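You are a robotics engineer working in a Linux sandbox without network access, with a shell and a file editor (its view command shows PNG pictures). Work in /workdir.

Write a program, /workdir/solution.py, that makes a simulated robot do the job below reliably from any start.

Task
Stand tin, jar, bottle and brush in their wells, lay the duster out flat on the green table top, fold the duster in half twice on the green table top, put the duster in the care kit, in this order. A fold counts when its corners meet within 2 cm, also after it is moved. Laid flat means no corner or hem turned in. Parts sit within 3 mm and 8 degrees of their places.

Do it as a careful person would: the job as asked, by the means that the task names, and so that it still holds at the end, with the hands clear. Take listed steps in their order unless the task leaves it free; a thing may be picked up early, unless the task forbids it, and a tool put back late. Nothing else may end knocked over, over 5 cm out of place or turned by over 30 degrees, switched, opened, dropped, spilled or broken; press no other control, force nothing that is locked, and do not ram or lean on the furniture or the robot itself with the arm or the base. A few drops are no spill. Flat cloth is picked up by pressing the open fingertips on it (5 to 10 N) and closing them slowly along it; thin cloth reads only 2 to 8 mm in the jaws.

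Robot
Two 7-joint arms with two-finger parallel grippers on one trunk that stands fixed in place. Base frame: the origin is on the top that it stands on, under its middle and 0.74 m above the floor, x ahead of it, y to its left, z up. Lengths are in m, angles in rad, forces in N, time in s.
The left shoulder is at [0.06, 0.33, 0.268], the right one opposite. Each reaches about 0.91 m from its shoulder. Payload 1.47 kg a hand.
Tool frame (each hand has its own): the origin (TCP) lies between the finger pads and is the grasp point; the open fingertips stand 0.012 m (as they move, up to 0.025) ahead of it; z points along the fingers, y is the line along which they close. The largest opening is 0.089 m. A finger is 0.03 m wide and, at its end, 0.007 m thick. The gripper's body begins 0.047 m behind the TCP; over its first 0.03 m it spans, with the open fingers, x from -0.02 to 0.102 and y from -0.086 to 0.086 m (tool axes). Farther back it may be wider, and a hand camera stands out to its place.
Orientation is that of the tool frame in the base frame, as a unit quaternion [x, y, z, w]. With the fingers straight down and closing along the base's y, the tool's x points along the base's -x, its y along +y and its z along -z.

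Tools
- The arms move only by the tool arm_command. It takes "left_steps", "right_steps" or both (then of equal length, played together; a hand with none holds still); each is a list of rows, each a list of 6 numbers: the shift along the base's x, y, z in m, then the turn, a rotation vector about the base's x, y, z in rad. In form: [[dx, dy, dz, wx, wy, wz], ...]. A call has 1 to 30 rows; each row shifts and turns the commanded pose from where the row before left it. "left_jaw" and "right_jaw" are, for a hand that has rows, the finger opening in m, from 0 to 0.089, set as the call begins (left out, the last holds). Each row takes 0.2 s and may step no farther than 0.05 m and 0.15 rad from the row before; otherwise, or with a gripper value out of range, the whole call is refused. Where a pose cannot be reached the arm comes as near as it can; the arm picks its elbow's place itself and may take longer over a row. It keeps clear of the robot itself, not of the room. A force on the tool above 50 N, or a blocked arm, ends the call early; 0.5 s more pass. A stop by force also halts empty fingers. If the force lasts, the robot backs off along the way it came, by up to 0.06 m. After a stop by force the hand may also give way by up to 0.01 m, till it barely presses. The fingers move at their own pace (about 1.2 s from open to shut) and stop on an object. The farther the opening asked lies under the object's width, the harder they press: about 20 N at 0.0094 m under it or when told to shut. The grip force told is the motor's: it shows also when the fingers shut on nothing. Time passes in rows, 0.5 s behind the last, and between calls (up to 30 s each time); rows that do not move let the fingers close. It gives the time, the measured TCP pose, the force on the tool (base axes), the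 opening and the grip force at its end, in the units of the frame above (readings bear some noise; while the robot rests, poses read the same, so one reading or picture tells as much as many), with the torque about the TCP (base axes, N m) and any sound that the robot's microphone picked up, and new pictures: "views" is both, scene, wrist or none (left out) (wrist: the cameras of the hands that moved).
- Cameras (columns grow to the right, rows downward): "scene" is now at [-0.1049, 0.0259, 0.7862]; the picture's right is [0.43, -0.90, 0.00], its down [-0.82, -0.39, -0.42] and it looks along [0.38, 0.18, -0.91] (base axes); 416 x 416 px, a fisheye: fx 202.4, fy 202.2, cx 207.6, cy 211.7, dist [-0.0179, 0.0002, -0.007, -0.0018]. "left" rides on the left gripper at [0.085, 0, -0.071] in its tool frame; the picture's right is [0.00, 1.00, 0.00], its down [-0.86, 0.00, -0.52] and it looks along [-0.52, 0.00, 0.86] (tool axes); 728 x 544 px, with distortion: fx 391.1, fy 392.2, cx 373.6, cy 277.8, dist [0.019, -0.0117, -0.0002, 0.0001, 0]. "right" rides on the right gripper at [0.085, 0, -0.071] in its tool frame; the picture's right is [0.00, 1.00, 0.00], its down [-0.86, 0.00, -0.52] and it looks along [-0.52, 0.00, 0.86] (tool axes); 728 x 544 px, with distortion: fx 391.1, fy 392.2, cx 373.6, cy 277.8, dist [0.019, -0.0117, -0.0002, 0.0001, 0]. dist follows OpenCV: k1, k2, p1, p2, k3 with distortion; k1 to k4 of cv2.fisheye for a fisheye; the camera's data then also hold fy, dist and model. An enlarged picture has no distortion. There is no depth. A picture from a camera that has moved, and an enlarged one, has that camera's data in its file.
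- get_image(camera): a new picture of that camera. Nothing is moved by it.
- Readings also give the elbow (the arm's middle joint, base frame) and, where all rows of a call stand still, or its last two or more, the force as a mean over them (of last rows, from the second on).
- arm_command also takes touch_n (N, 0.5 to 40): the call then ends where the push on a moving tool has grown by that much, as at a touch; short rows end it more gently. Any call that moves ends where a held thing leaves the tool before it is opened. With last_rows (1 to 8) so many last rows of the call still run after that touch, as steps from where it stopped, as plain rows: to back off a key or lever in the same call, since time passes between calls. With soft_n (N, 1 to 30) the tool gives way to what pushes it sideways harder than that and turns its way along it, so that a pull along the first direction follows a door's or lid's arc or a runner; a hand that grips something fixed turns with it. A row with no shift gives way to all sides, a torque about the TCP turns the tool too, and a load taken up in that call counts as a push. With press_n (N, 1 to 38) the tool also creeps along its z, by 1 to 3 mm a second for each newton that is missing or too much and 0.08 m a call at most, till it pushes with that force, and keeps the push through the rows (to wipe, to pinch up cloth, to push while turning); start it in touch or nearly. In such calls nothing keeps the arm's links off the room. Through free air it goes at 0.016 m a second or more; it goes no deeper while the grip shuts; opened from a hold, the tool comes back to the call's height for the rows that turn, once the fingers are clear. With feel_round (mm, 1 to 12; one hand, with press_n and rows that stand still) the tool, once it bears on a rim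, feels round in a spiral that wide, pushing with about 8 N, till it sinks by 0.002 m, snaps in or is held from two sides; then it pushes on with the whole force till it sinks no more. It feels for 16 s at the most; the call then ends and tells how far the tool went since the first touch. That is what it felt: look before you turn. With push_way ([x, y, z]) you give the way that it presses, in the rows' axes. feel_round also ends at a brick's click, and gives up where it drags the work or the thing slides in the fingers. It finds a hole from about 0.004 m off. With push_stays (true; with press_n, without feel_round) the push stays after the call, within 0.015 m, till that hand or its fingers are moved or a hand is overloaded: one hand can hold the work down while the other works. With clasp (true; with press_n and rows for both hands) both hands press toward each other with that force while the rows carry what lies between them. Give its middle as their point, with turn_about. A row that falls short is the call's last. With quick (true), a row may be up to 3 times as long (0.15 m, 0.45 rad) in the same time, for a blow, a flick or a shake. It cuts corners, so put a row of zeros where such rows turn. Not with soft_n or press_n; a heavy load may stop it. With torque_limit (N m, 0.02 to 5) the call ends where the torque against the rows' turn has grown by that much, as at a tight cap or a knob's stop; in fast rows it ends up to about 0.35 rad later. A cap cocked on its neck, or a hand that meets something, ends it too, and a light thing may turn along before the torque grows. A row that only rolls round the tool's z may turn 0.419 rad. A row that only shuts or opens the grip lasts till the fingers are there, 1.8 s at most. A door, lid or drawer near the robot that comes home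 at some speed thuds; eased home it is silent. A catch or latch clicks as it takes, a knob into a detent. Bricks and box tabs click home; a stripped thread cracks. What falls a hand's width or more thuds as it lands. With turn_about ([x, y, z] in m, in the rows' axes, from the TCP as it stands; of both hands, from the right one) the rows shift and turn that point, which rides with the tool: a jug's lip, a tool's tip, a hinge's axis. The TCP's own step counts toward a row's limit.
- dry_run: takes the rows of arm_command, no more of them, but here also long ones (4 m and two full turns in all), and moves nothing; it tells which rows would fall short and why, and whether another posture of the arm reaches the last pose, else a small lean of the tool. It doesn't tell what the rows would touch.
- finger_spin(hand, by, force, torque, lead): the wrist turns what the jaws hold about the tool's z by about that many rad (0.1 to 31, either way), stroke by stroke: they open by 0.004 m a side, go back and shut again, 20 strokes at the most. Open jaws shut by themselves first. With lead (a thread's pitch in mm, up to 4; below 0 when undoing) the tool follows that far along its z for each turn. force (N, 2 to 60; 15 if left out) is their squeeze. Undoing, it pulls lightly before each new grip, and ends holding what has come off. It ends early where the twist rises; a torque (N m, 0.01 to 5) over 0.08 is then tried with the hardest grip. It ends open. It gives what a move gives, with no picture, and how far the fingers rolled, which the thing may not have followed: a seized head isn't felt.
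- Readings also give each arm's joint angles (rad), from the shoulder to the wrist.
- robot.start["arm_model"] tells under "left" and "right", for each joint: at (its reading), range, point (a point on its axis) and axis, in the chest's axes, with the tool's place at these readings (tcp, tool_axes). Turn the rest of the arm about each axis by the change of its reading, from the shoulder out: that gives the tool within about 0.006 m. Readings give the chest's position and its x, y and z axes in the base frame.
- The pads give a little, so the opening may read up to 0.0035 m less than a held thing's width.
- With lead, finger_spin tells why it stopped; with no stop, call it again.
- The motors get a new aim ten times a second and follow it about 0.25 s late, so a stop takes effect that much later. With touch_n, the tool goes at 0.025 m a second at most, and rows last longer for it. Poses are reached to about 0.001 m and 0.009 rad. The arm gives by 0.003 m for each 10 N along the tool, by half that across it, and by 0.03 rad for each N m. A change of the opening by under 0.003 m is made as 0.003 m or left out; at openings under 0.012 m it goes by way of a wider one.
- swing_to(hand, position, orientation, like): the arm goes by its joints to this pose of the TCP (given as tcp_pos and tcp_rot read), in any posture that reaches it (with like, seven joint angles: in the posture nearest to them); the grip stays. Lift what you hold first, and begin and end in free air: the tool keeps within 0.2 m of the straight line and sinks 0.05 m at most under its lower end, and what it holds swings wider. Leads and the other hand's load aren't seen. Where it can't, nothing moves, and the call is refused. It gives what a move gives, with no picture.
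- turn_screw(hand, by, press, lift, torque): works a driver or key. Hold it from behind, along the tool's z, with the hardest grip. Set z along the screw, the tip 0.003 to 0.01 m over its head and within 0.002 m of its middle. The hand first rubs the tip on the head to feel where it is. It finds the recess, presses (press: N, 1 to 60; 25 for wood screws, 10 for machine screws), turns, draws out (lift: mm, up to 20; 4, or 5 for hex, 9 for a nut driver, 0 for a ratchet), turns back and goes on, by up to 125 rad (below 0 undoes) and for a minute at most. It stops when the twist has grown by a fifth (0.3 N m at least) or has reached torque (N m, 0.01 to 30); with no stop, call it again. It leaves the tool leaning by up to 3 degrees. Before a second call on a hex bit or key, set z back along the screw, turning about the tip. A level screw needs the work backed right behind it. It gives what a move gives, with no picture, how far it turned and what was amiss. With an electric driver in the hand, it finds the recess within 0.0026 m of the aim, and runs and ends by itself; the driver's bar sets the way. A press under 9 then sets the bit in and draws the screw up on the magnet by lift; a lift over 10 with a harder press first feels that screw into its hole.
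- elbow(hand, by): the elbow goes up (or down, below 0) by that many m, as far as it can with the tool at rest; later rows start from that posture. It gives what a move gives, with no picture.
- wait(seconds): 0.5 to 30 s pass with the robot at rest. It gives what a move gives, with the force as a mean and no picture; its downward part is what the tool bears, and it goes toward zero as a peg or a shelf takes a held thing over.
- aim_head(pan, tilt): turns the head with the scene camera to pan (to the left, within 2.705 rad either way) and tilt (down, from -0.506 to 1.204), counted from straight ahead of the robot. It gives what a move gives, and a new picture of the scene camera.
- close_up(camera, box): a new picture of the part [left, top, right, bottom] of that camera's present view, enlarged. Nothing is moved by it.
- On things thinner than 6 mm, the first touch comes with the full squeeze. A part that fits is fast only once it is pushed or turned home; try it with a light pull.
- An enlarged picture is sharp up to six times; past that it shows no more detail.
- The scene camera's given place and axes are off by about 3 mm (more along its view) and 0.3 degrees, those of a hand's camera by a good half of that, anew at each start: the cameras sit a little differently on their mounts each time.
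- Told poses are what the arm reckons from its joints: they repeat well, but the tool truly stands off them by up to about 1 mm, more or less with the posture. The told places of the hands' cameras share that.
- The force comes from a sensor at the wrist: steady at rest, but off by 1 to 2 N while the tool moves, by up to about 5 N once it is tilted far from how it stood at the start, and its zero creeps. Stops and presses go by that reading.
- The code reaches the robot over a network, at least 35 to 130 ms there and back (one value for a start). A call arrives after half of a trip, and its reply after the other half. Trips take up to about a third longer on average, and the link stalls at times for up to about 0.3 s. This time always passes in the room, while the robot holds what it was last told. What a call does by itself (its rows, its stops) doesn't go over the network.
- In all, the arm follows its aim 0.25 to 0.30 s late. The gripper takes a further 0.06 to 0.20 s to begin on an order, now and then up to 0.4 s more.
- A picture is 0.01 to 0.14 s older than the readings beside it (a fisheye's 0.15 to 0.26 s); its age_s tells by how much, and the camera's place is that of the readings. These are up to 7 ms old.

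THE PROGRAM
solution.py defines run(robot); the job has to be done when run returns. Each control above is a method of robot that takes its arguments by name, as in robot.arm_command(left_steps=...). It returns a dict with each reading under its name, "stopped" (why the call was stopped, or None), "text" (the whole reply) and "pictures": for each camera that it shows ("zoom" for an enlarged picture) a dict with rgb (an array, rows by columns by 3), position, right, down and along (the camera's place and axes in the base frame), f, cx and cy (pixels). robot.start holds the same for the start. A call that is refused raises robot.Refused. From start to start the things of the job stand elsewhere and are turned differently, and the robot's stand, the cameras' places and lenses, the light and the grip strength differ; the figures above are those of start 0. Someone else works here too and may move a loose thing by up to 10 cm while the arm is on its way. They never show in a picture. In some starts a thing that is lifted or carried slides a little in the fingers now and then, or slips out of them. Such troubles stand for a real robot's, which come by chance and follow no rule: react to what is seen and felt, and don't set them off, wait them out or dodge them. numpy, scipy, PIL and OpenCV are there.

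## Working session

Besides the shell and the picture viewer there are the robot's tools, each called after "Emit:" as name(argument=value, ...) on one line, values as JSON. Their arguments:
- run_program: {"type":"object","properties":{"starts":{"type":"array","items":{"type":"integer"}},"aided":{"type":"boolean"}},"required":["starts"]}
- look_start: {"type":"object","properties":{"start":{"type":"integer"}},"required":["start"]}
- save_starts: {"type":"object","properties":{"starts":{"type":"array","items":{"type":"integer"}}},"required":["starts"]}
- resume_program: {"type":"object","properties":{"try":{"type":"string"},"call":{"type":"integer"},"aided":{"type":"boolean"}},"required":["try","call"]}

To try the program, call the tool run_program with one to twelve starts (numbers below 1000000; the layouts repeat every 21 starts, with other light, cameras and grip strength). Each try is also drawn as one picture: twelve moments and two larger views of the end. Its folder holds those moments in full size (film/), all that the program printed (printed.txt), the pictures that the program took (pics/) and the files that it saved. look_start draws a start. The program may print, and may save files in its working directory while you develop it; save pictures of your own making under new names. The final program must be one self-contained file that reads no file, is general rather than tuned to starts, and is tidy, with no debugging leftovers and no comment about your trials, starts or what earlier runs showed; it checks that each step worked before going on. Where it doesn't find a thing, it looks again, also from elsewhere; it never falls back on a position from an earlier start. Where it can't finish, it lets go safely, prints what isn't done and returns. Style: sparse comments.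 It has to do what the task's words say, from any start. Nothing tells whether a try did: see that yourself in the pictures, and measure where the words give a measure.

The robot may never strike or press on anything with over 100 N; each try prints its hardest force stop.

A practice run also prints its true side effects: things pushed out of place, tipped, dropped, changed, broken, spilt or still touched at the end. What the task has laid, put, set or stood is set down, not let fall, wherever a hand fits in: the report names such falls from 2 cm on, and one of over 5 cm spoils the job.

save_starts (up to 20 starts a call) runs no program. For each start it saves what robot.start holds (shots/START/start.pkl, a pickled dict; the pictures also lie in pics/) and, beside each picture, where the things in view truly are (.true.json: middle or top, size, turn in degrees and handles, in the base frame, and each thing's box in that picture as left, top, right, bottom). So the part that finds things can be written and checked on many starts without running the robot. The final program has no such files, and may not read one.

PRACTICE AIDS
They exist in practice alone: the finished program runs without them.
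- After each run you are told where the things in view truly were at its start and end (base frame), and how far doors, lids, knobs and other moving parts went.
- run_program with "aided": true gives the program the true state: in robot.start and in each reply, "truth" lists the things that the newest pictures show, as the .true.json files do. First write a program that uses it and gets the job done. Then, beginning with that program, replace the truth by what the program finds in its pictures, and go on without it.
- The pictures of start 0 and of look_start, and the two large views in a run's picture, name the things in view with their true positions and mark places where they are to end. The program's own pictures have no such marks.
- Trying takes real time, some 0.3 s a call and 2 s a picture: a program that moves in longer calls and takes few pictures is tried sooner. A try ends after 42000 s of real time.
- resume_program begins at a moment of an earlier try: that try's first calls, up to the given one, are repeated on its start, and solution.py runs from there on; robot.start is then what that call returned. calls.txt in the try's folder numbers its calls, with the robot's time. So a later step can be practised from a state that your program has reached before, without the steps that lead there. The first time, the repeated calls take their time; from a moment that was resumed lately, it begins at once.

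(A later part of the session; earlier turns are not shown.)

```bash
cd /workdir && cat src/10_head.py src/30_rig.py src/50_lookout.py
```

```text
"""Pack a leather care kit: four things into their wells, then the duster laid flat, folded twice and put in."""
import contextlib
import copy
import functools
import itertools

import cv2
import numpy as np
from scipy import ndimage
from scipy.optimize import least_squares
from scipy.spatial.distance import cdist
from scipy.spatial.transform import Rotation

HANDS = ("left", "right")
UP = np.array([0.0, 0.0, 1.0])
STILL = [0.0] * 6


class Retry(Exception):
    """A step went wrong in a way that a new look may mend."""


class Refusal(Retry):
    """The robot refused a call, and nothing moved."""


class GiveUp(Exception):
    """The job cannot be finished."""


def other(hand):
    return "right" if hand == "left" else "left"


def wrap(angle):
    return (angle + np.pi) % (2 * np.pi) - np.pi


def norm(v):
    return float(np.linalg.norm(v))


def unit(v):
    return np.asarray(v, float) / (np.linalg.norm(v, axis=-1, keepdims=True) + 1e-12)


def heading(angle):
    return np.array([np.cos(angle), np.sin(angle)])


def angle_of(v):
    return float(np.arctan2(v[1], v[0]))


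def perp(v):
    v = np.asarray(v)
    return np.stack([-v[..., 1], v[..., 0]], -1)


def cross2(a, b):
    return a[..., 0] * b[..., 1] - a[..., 1] * b[..., 0]


def at(xy, z):
    xy = np.asarray(xy, float)[..., :2]
    return np.concatenate([xy, np.broadcast_to(z, xy.shape[:-1])[..., None]], -1)


def turned(rotvec):
    return cv2.Rodrigues(np.asarray(rotvec, float))[0]


def rotvec_of(R):
    return Rotation.from_matrix(R).as_rotvec()


def placed(points, pose):
    """Points of a thing's own frame, for the thing at pose (x, y, yaw)."""
    points = np.array(points, float)
    points[..., :2] = points[..., :1] * heading(pose[2]) + points[..., 1:2] * perp(heading(pose[2])) + pose[:2]
    return points


def local(points, pose):
    d = np.asarray(points, float)[..., :2] - pose[:2]
    return np.stack([d @ heading(pose[2]), d @ perp(heading(pose[2]))], -1)


def down(yaw, pitch=0.0):
    """Fingers down, the camera's side toward yaw; pitch tips the fingers toward that side."""
    return turned(yaw * UP) @ turned([0, -pitch, 0]) @ np.diag([1.0, -1.0, -1.0])


def upright(xy, yaw=0.0, z=0.0):
    return at(xy, z), turned(yaw * UP)


def lean(R):
    return float(np.arccos(np.clip(abs(R[2, 2]), 0, 1)))


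def compose(a, b):
    return a[0] + a[1] @ b[0], a[1] @ b[1]


def inverse(a):
    return -a[1].T @ a[0], a[1].T


def tip_length(opening):
    return np.sqrt(0.055 ** 2 - (opening / 2 - 0.009) ** 2) - 0.03


KIT_HALF, KIT_TOP = np.array([0.1525, 0.102]), 0.03
TRAY, TRAY_HALF, TRAY_FLOOR = np.array([0.0505, 0.0]), np.array([0.095, 0.095]), 0.005
INSERT, INSERT_HALF, INSERT_TOP = np.array([-0.0985, 0.0]), np.array([0.047, 0.095]), 0.024
WELL_FLOOR, WELL_PLAY = 0.012, 0.00075
ELBOW_ROOM = {"left": 0.262, "right": 0.21}


class Rig:
    """The robot, with what is known of the room and moves that keep clear of it."""

    def __init__(self, robot):
        self.robot, self.state = robot, dict(robot.start)
        chest = np.array(self.state["chest position"])
        self.arms = {h: Arm(self.state["arm_model"][h], chest) for h in HANDS}
        self.aims = {hand: self.pose(hand) for hand in HANDS}
        self.table, self.edges = None, []
        self.kit, self.berth, self.leeway = None, 0.0, 0.0
        self.things = {}

    def call(self, name, **arguments):
        try:
            reply = getattr(self.robot, name)(**arguments)
        except self.robot.Refused as refusal:
            raise Refusal(refusal) from refusal
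        self.state.update(reply)
        if "clock" in reply:
            for hand in HANDS:
                self.follow(hand, reply.get("stopped") or "press_n" in arguments)
        if "passed its limit" in reply["text"]:
            hand = "left" if "(left hand)" in reply["text"] else "right"
            self.things[f"bump {len(self.things)}"] = hand_spheres(*self.pose(hand), self.opening(hand))
            raise Retry(f"the {hand} hand met something")
        if "was blocked" in reply["text"] or "leant on" in reply["text"] and "press_n" in arguments:
            raise Retry("an arm was blocked")
        return reply

    def follow(self, hand, lost):
        """Rows add to the commanded pose, and the readings scatter round it: keep a mean."""
        (p, R), (now, S) = self.aims[hand], self.pose(hand)
        turn = rotvec_of(S @ R.T)
        share = 1.0 if lost or norm(now - p) > 0.0025 or norm(turn) > 0.02 else 0.25
        self.aims[hand] = p + share * (now - p), turned(share * turn) @ R

    def pose(self, hand):
        return np.array(self.state[hand + "_tcp_pos"]), Rotation.from_quat(self.state[hand + "_tcp_rot"]).as_matrix()

    def joints(self, hand):
        return np.array(self.state[hand + "_joint angles"])

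    def opening(self, hand):
        return self.state[hand + "_opening"]

    def force(self, hand):
        return np.array(self.state[hand + "_contact_force"])

    @property
    def edge(self):
        """Where the table top ends, ahead."""
        return np.median(self.edges[-3:]) if self.edges else self.table[1] + 0.004

    def ground(self, s):
        """Height of what lies under each sphere."""
        if self.kit is None:
            return np.zeros(len(s))
        where, r = local(s, self.kit), s[:, 3:]
        height = np.where((np.abs(where) < KIT_HALF + r + self.berth).all(1), KIT_TOP, 0.0)
        height[(np.abs(where - TRAY) < TRAY_HALF - r).all(1)] = TRAY_FLOOR
        height[(np.abs(where - INSERT) < INSERT_HALF - r).all(1)] = INSERT_TOP
        return np.where(s[:, 0] - s[:, 3] > self.edge, -0.1, height)

    def room(self, hand, q, opening, partner=None, ignore=None):
        """Spare clearance of a posture, below zero where it is too near to anything."""
        arm = self.arms[hand]
        upper, lower, tool = arm.spheres(q, opening)
        if partner is None:
            partner = self.body(other(hand))
        moving = np.vstack([upper[5:], lower, tool])
        things = np.vstack([NOBODY] + [s for name, s in self.things.items() if name != ignore])
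        wide = min(self.table[3] - 0.005 - (moving[:, 1] + moving[:, 3]).max(),
                   gap(moving, TRUNK) - 0.015, gap(upper[5:], TRUNK) - 0.032, gap(moving, partner) - 0.01,
                   gap(lower, partner[:ARM_BEADS]) - 0.018, gap(upper[11:], partner) - 0.044, gap(moving, partner[11:15]) - 0.044,
                   gap(tool, partner[:ARM_BEADS]) - 0.03, gap(moving[:-len(tool)], partner[ARM_BEADS:]) - 0.03,
                   gap(np.vstack([lower[3:], tool]), upper[:9]) - 0.01)
        return min(wide + self.leeway, (arm.slack(q) - 0.04) / 10, (moving[:, 0] - moving[:, 3]).min() + ELBOW_ROOM[hand],
                   (tool[:, :2] - tool[:, 3:] - [-0.06, min(self.table[2], -0.4) - 0.11]).min(),
                   self.table[1] + 0.19 - (tool[:, 0] + tool[:, 3]).max(), gap(tool, things) - 0.004, gap(lower, things) - 0.02,
                   (tool[:, 2] - tool[:, 3] * 0.9 - self.ground(tool)).min() + 0.002,
                   (lower[:, 2] - lower[:, 3] - self.ground(lower)).min() - 0.006)

    def body(self, hand, q=None, opening=None):
        return np.vstack(self.arms[hand].spheres(self.joints(hand) if q is None else q,
                                                 self.opening(hand) if opening is None else opening))

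    def trace(self, hand, q, poses, opening, partner=None, ignore=None):
        """The postures along a path, or None if one is out of reach or too near to something."""
        partner = self.body(other(hand)) if partner is None else partner
        floor, postures = min(0.0, self.room(hand, q, opening, partner, ignore) - 0.001), []
        for p, R in poses:
            q = self.arms[hand].advance(q, p, R)
            if q is None or self.room(hand, q, opening, partner, ignore) < floor:
                return None
            postures.append(q)
        return postures

    def trace_both(self, paths, start=None, opening=None, strict=False, give=0.0):
        """The postures at the end of paths played together, or None."""
        def room():
            return min(self.room(hand, q[hand], jaws[hand], self.body(other(hand), q[other(hand)], jaws[other(hand)])) for hand in paths)

        jaws = {hand: opening if opening and hand in paths else self.opening(hand) for hand in HANDS}
        q = {hand: self.joints(hand) for hand in HANDS} | (start or {})
        floor = 0.0 if strict else min(-give, room() - 0.001)
        for poses in zip(*paths.values()):
            for hand, pose in zip(paths, poses):
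                q[hand] = self.arms[hand].advance(q[hand], *pose)
                if q[hand] is None:
                    return None
            if room() < floor:
                return None
        return q

    def postures(self, hand, p, R, opening, partner=None, ignore=None):
        for swivel in (0.8, 1.0, 0.55, 0.3, 0.0, -0.3) if hand == "left" else (0.0, -0.35, 0.35, -0.7, 0.7):
            q = self.arms[hand].posture(p, R, swivel)
            if q is None:
                return
            if self.room(hand, q, opening, partner, ignore) >= 0:
                yield q

    def set_elbow(self, hand, q):
        now, wanted = (self.arms[hand].fk(v)[2][3, 2] for v in (self.joints(hand), q))
        self.call("elbow", hand=hand, by=float(wanted - now))

    def rows_ahead(self, path):
        """Tuck the left elbow in if need be; gives how many poses of its path it can follow before it needs that again."""
        arm, q = self.arms["left"], self.joints("left")
        tucked = arm.tucked(q)
        if tucked is not None and self.room("left", tucked, self.opening("left")) > -0.01:
            self.set_elbow("left", tucked)
            q = self.joints("left")
        limit, slack = max(self.table[3], self.leftmost(q) + 0.002), min(-0.01, arm.slack(q) - 0.02)
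        for count, pose in enumerate(path, 1):
            q = arm.converge(q, *pose)
            if q is None or self.leftmost(q) > limit or arm.slack(q) < slack:
                if count == 1:
                    raise Retry("the left arm could meet the wall")
                return count - 1
            if arm.tucked(q) is not None:
                return count
        return len(path)

    def leftmost(self, q):
        spheres = self.body("left", q)[5:ARM_BEADS]
        return (spheres[:, 1] + spheres[:, 3]).max()

    def glide(self, paths, jaws=None, **options):
        """Follow poses with one hand or both; the paths are of equal length."""
        stops = [dict(zip(paths, poses)) for poses in zip(*paths.values())]
        paths = together({hand: self.aims[hand] for hand in paths}, *stops, step=0.049, turn=0.148)
        while True:
            count = self.rows_ahead(paths["left"][:30]) if "left" in paths else 30
            arguments = {hand + "_jaw": float(w) for hand, w in (jaws or {}).items()}
            for hand, path in paths.items():
                chain = [self.aims[hand]] + path[:count]
                rows = np.array([np.r_[b[0] - a[0], rotvec_of(b[1] @ a[1].T)] for a, b in zip(chain, chain[1:])])
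                rows[0] /= max(1.0, norm(rows[0, :3]) / 0.0495, norm(rows[0, 3:]) / 0.149)
                arguments[hand + "_steps"], self.aims[hand] = rows.tolist(), chain[-1]
            reply = self.call("arm_command", **arguments, **options)
            paths, jaws = {hand: path[count:] for hand, path in paths.items()}, None
            if reply["stopped"] or not all(paths.values()):
                return reply

    def move(self, hand, p, R=None, step=0.04, jaw=None, **options):
        start = self.aims[hand]
        path = line(start, (np.asarray(p, float), start[1] if R is None else R), step=step)
        return self.glide({hand: path}, None if jaw is None else {hand: jaw}, **options)

    def shift(self, hand, by, **options):
        return self.move(hand, self.aims[hand][0] + by, **options)

    def set_jaws(self, jaws, rows=1, **options):
        arguments = {hand + "_steps": [STILL] * rows for hand in jaws}
        return self.call("arm_command", **arguments, **{hand + "_jaw": float(w) for hand, w in jaws.items()}, **options)

    def arrived(self, hand, p, R, within=0.006):
        now = self.pose(hand)
        return norm(now[0] - p) < within and norm(rotvec_of(now[1] @ R.T)) < 0.06

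    def eased(self, leeway, function, *arguments):
        """Call a function with this much less clearance asked for."""
        self.leeway += leeway
        try:
            return function(*arguments)
        finally:
            self.leeway -= leeway

    def travel(self, hand, p, R, jaw=None, suits=lambda q: True):
        """Take an empty hand to a pose, in a posture that suits what is to follow. False if there is no way."""
        def go(*goal):
            return self.go_straight(hand, *goal) or self.go_by_joints(hand, *goal)

        def squeeze(*goal):
            return self.eased(0.01, go, *goal)

        arm, goal = self.arms[hand], (np.asarray(p, float), R, jaw, suits)
        if go(*goal):
            return True
        if not any(suits(q) for q in self.postures(hand, *goal[:2], jaw or self.opening(hand))):
            return False
        hubs = [(at(arm.shoulder[:2] + 0.36 * heading(way), 0.25), down(way)) for way in (arm.bearing(p), -0.2 * arm.side)]
        return (self.get_clear(hand) and go(*goal) or any(go(*hub) and go(*goal) for hub in hubs)
                or squeeze(*goal) or any(squeeze(*hub) and squeeze(*goal) for hub in hubs))

    def get_clear(self, hand):
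        """Ease a cramped arm away from what it is near, by small moves. False if none was needed or found."""
        def room(q):
            return -1.0 if q is None else self.room(hand, q, self.opening(hand)) + 0.002 * min(arm.slack(q), 0.4)

        arm, moved = self.arms[hand], False
        for _ in range(6):
            (p, R), q = self.aims[hand], self.joints(hand)
            steps = [(p + 0.02 * unit(way), R) for way in itertools.product((-1, 0, 1), (-1, 0, 1), (0, 1)) if any(way)]
            step = max(steps + [(p, turned(yaw * UP) @ R) for yaw in (-0.25, 0.25)],
                       key=lambda pose: room(arm.converge(q, *pose)) + 0.05 * pose[0][2])
            raised = arm.converge(q, p, R, arm.swivel(q) - np.clip(arm.swivel(q), -0.2, 0.2), 20) if abs(arm.swivel(q)) > 0.35 else q
            gains = [room(v) - room(q) for v in (arm.converge(q, *step), raised)]
            if room(q) > 0.02 or max(gains) < 0.001:
                break
            moved = True
            if gains[0] > gains[1]:
                self.move(hand, *step)
            else:
                self.set_elbow(hand, raised)
        return moved

    def go_straight(self, hand, p, R, jaw=None, suits=lambda q: True):
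        start, opening = self.pose(hand), max(self.opening(hand), jaw or 0.0)
        near = norm(start[0][:2] - p[:2]) < 0.03 and norm(rotvec_of(R @ start[1].T)) < 0.4
        for level, long_way in itertools.product((0.0,) * near + (0.14, 0.22), (False, True)):
            top = max(level, min(start[0][2], p[2]))
            stops = [(at(start[0], top), start[1])] * bool(start[0][2] < top - 0.005)
            stops += [(at(p, top), R)] * bool(p[2] < top - 0.005)
            path = line(start, *stops, (p, R), long_way=long_way)
            postures = self.trace(hand, self.joints(hand), path, opening)
            if postures and self.room(hand, postures[-1], jaw or opening) >= 0 and suits(postures[-1]):
                self.glide({hand: path}, None if jaw is None else {hand: jaw})
                return self.arrived(hand, p, R) and self.eased(0.004, suits, self.joints(hand))
        return False

    def go_by_joints(self, hand, p, R, jaw=None, suits=lambda q: True):
        opening = jaw or self.opening(hand)
        for level in (0.17, 0.24, 0.32):
            top = (at(p, max(p[2], level)), R)
            descent = line(top, (p, R))
            for q in self.postures(hand, *top, opening):
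                postures = self.trace(hand, q, descent, opening)
                if postures and suits(postures[-1]) and self.swing(hand, q, *top, level):
                    if self.trace(hand, self.joints(hand), descent, opening):
                        self.move(hand, p, R, jaw=jaw)
                        return self.arrived(hand, p, R) and self.eased(0.004, suits, self.joints(hand))
        return False

    def swing(self, hand, goal, p, R, level):
        start, opening, partner = self.pose(hand), self.opening(hand), self.body(other(hand))
        rise = line(start, (at(start[0], max(start[0][2], level)), start[1]))
        postures = self.trace(hand, self.joints(hand), rise, opening)
        if not postures:
            return False
        q, arm = postures[-1], self.arms[hand]
        floor = min(0.0, self.room(hand, q, opening) - 0.002)
        for t in np.linspace(0, 1, 14):
            between = q + t * (goal - q)
            if self.room(hand, between, opening, partner) < floor or arm.fk(between)[0][2] < 0.13:
                return False
        if start[0][2] < level - 0.005:
            self.glide({hand: rise})
        try:
            self.call("swing_to", hand=hand, position=p.tolist(), like=goal.tolist(),
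                      orientation=Rotation.from_matrix(R).as_quat().tolist())
        except Refusal:
            return False
        return self.arrived(hand, p, R)


# ---------------------------------------------------------------- finding things

PARKED = {"left": ([0.36, 0.24, 0.33], down(0.0, 0.35)), "right": ([0.33, -0.385, 0.33], down(0.0, 0.35))}
OUTLOOKS = [("right", [0.33, -0.2, 0.42], down(0.0, 0.05)), ("right", [0.37, -0.2, 0.36], down(0.0, 0.55)),
            ("right", [0.27, -0.06, 0.33], down(0.6, 0.1)), ("right", [0.3, -0.36, 0.3], down(-0.2, -0.1)),
            ("left", [0.36, 0.2, 0.38], down(0.0, 0.1)), ("right", [0.45, -0.2, 0.3], down(1.2, 0.3)),
            ("right", [0.4, -0.25, 0.3], down(-1.2, 0.3))]


class Lookout(Rig):
    def __init__(self, robot):
        super().__init__(robot)
        self.poses, self.filled, self.doubted, self.mounts = {}, set(), set(), {}
        self.cloth, self.green = np.zeros((0, 2)), False
        self.chance = np.random.default_rng(0)

    def view(self, reply, camera):
        view = View(reply["pictures"][camera], self.mounts.get(camera, np.zeros(6)), camera)
        return view.behind(np.vstack([self.body(hand) for hand in HANDS] + [TRUNK]))

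    def look(self, camera):
        return self.view(self.call("get_image", camera=camera), camera)

    def close_up(self, view, point):
        half = np.array([64, 48])
        middle = np.clip(view.project(point), half, np.array(view.grey.shape[::-1]) - half - 1).astype(int)
        reply = self.call("close_up", camera=view.camera, box=np.r_[middle - half, middle + half].tolist())
        return View(reply["pictures"]["zoom"], view.mount, view.camera, view.gain)

    def extend_table(self, view):
        grid = plan_grid([0.3, 0.0], 0.8, 0.005)
        self.green = self.green | ndimage.binary_opening(view.sample("table", at(grid, 0.0))[0] > 0.7, iterations=3)
        labels = ndimage.label(ndimage.binary_dilation(self.green, iterations=10))[0] * self.green
        points = grid[self.green & (labels == np.bincount(labels[self.green], minlength=1).argmax())]
        if len(points) > 4000:
            self.table = np.percentile(points, [0.3, 99.7], axis=0).T.ravel()

    def find_edge(self, view):
        """Note where the green ends in a view from above, along the lines that nothing lies on."""
        xs = self.table[1] + np.arange(-0.04, 0.03, 0.0005)
        points = at(np.stack(np.meshgrid(xs, np.arange(-0.15, 0.45, 0.004)), -1), 0.0)
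        (green, seen), cloth = view.sample("table", points), view.sample("orange", points)[0]
        free = (seen.min(1) > 0.99) & (cloth.max(1) < 0.5) & (green[:, :20].min(1) > 0.5) & (green[:, -10:].max(1) < 0.5)
        if free.sum() > 20 and view.eye[0] < self.table[1] - 0.03:
            self.edges.append(np.median(xs[(green[free] > 0.5).sum(1)]))

    def find_table(self):
        self.extend_table(self.view(self.state, "scene"))
        for pan in (0.0, 0.7, -0.7):
            if self.table is None:
                self.extend_table(self.view(self.call("aim_head", pan=pan, tilt=1.15), "scene"))
        if self.table is None:
            raise GiveUp("the green table top is not in sight")

    def table_grid(self, cell):
        x0, x1, y0, y1 = self.table
        return plan_grid([(x0 + x1) / 2, (y0 + y1) / 2], [(x1 - x0) / 2 + 0.02, (y1 - y0) / 2 + 0.02], cell)

    def park(self, hand):
        return self.arrived(hand, *PARKED[hand], 0.02) or self.travel(hand, *PARKED[hand])

    def outlook(self, hand, p, R):
        parked = self.park(other(hand))
        if not self.travel(hand, p, R) or not parked:
            self.park(other(hand))
            self.travel(hand, p, R)
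        return self.look(hand)

    def fit_kit(self, view):
        """The kit's pose as this view has it, or None; the known pose follows."""
        view = view.behind([s for spheres in self.things.values() for s in spheres])

        def guesses():
            if self.kit is not None:
                yield self.kit
            for _, place in match(view, KIT_PATCHES, 0.19, np.arange(90) * np.pi / 45, self.table_grid(0.004)):
                yield place

        best = None, None, 0.0, 0
        for guess in guesses():
            fit = fit_edges(view, lambda eye: kit_edges(eye, self.filled), *upright(guess, guess[2]),
                            [0.01, 0.01, 0.005, 0.005, 0.005, 0.1], (16, 16, 8, 4, 3))
            if fit[2] > best[2] and (fit[2] > 0.6 and fit[3] > 45 or fit[2] > 0.5 and fit[3] > 120):
                best = fit
            if best[2] > 0.8:
                break
        p, R = best[:2]
        if p is None:
            return None
        self.kit = np.r_[p[:2], angle_of(R[:, 0])]
        for item in (item for item in ITEMS if item.name in self.filled):
            self.note(item, upright(placed(item.well, self.kit), self.kit[2], WELL_FLOOR))
        return p, R

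    def calibrate(self, hand, spot):
        """Find how the hand's camera sits on its mount, from views of the kit with the wrist turned."""
        corners, sightings = at(INSERT / 2 + 0.1 * heading(np.arange(4) * np.pi / 2).T, INSERT_TOP), []
        for turn in (0.0, 1.4, -1.4):
            if self.travel(hand, at(spot, 0.19), down(self.arms[hand].bearing(spot) + turn)):
                view = self.look(hand)
                kit = self.fit_kit(view)
                if kit:
                    sightings.append((view, (corners @ kit[1].T + kit[0] - view.eye) @ view.axes))

        def misses(x):
            seen = [view.eye + (x[:3] + c @ turned(x[3:6]).T) @ view.axes.T for view, c in sightings]
            return np.r_[(np.array(seen) - placed(corners, x[6:])).ravel() / 0.0004, x[:6] / 0.003]

        if sightings:
            fit = least_squares(misses, np.r_[np.zeros(6), self.kit])
            print('mount', (fit.x[:6] * 1000).round(1), len(sightings), np.abs(fit.fun[:-6]).max())
            if np.abs(fit.fun[:-6]).max() < 7:
                self.mounts[hand], self.kit = fit.x[:6], fit.x[6:]

    def note(self, item, pose):
        self.poses[item.name], self.things[item.name] = pose, item.spheres(*pose)

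    def forget(self, item):
        self.poses.pop(item.name, None)
        self.things.pop(item.name, None)

    def find(self, view, item, grid):
        """Where the item stands upright in this view, on the table or in the kit; None if it is not seen."""
        best, pose = 0.0, None
        known = self.poses.get(item.name)
        places = match(view, item.patches, 0.06, item.yaws, grid, count=4)
        for score, place in places + ([(0.5, np.r_[known[0][:2], angle_of(known[1][:, 0])])] if known else []):
            if score < 0.2 or place[0] < 0.0:
                continue
            base = 0.0
            if self.kit is not None and box(KIT_HALF)(local(place[:2], self.kit)):
                base = WELL_FLOOR if box(INSERT_HALF, INSERT)(local(place[:2], self.kit)) else TRAY_FLOOR
            ray = at(place, item.height) - view.eye
            guess = upright(place[:2] + ray[:2] * base / ray[2], place[2], base)
            p, R, share, count = fit_edges(view, item.edges, *guess, [0.005, 0.005, 0.003, 0.005, 0.005, 0.1], (10, 5, 3))
            if share > 0.6 and count >= 24 and share + 0.3 * score > best:
                best, pose = share + 0.3 * score, upright(p, angle_of(R[:, 0]), base)
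        return pose

    def survey(self, wanted):
        """Look over the table till the kit and the wanted items are found."""
        missing = {item.name for item in wanted} | {"kit"}
        for number, outlook in enumerate(OUTLOOKS):
            view = self.outlook(*outlook)
            self.extend_table(view)
            if "kit" in missing and self.fit_kit(view):
                missing.remove("kit")
            for item in ITEMS:
                if item.name not in self.filled and (number == 0 or item.name in missing):
                    pose = self.find(view, item, self.table_grid(0.002))
                    if pose:
                        self.note(item, pose)
                        missing.discard(item.name)
            if number == 0:
                grid = self.table_grid(0.01)
                orange = view.sample("orange", at(grid, 0.015))[0] > 0.5
                self.cloth = grid[orange & ndimage.binary_dilation(ndimage.binary_erosion(orange, iterations=2), iterations=6)]
            if not missing:
                break
        return missing
```

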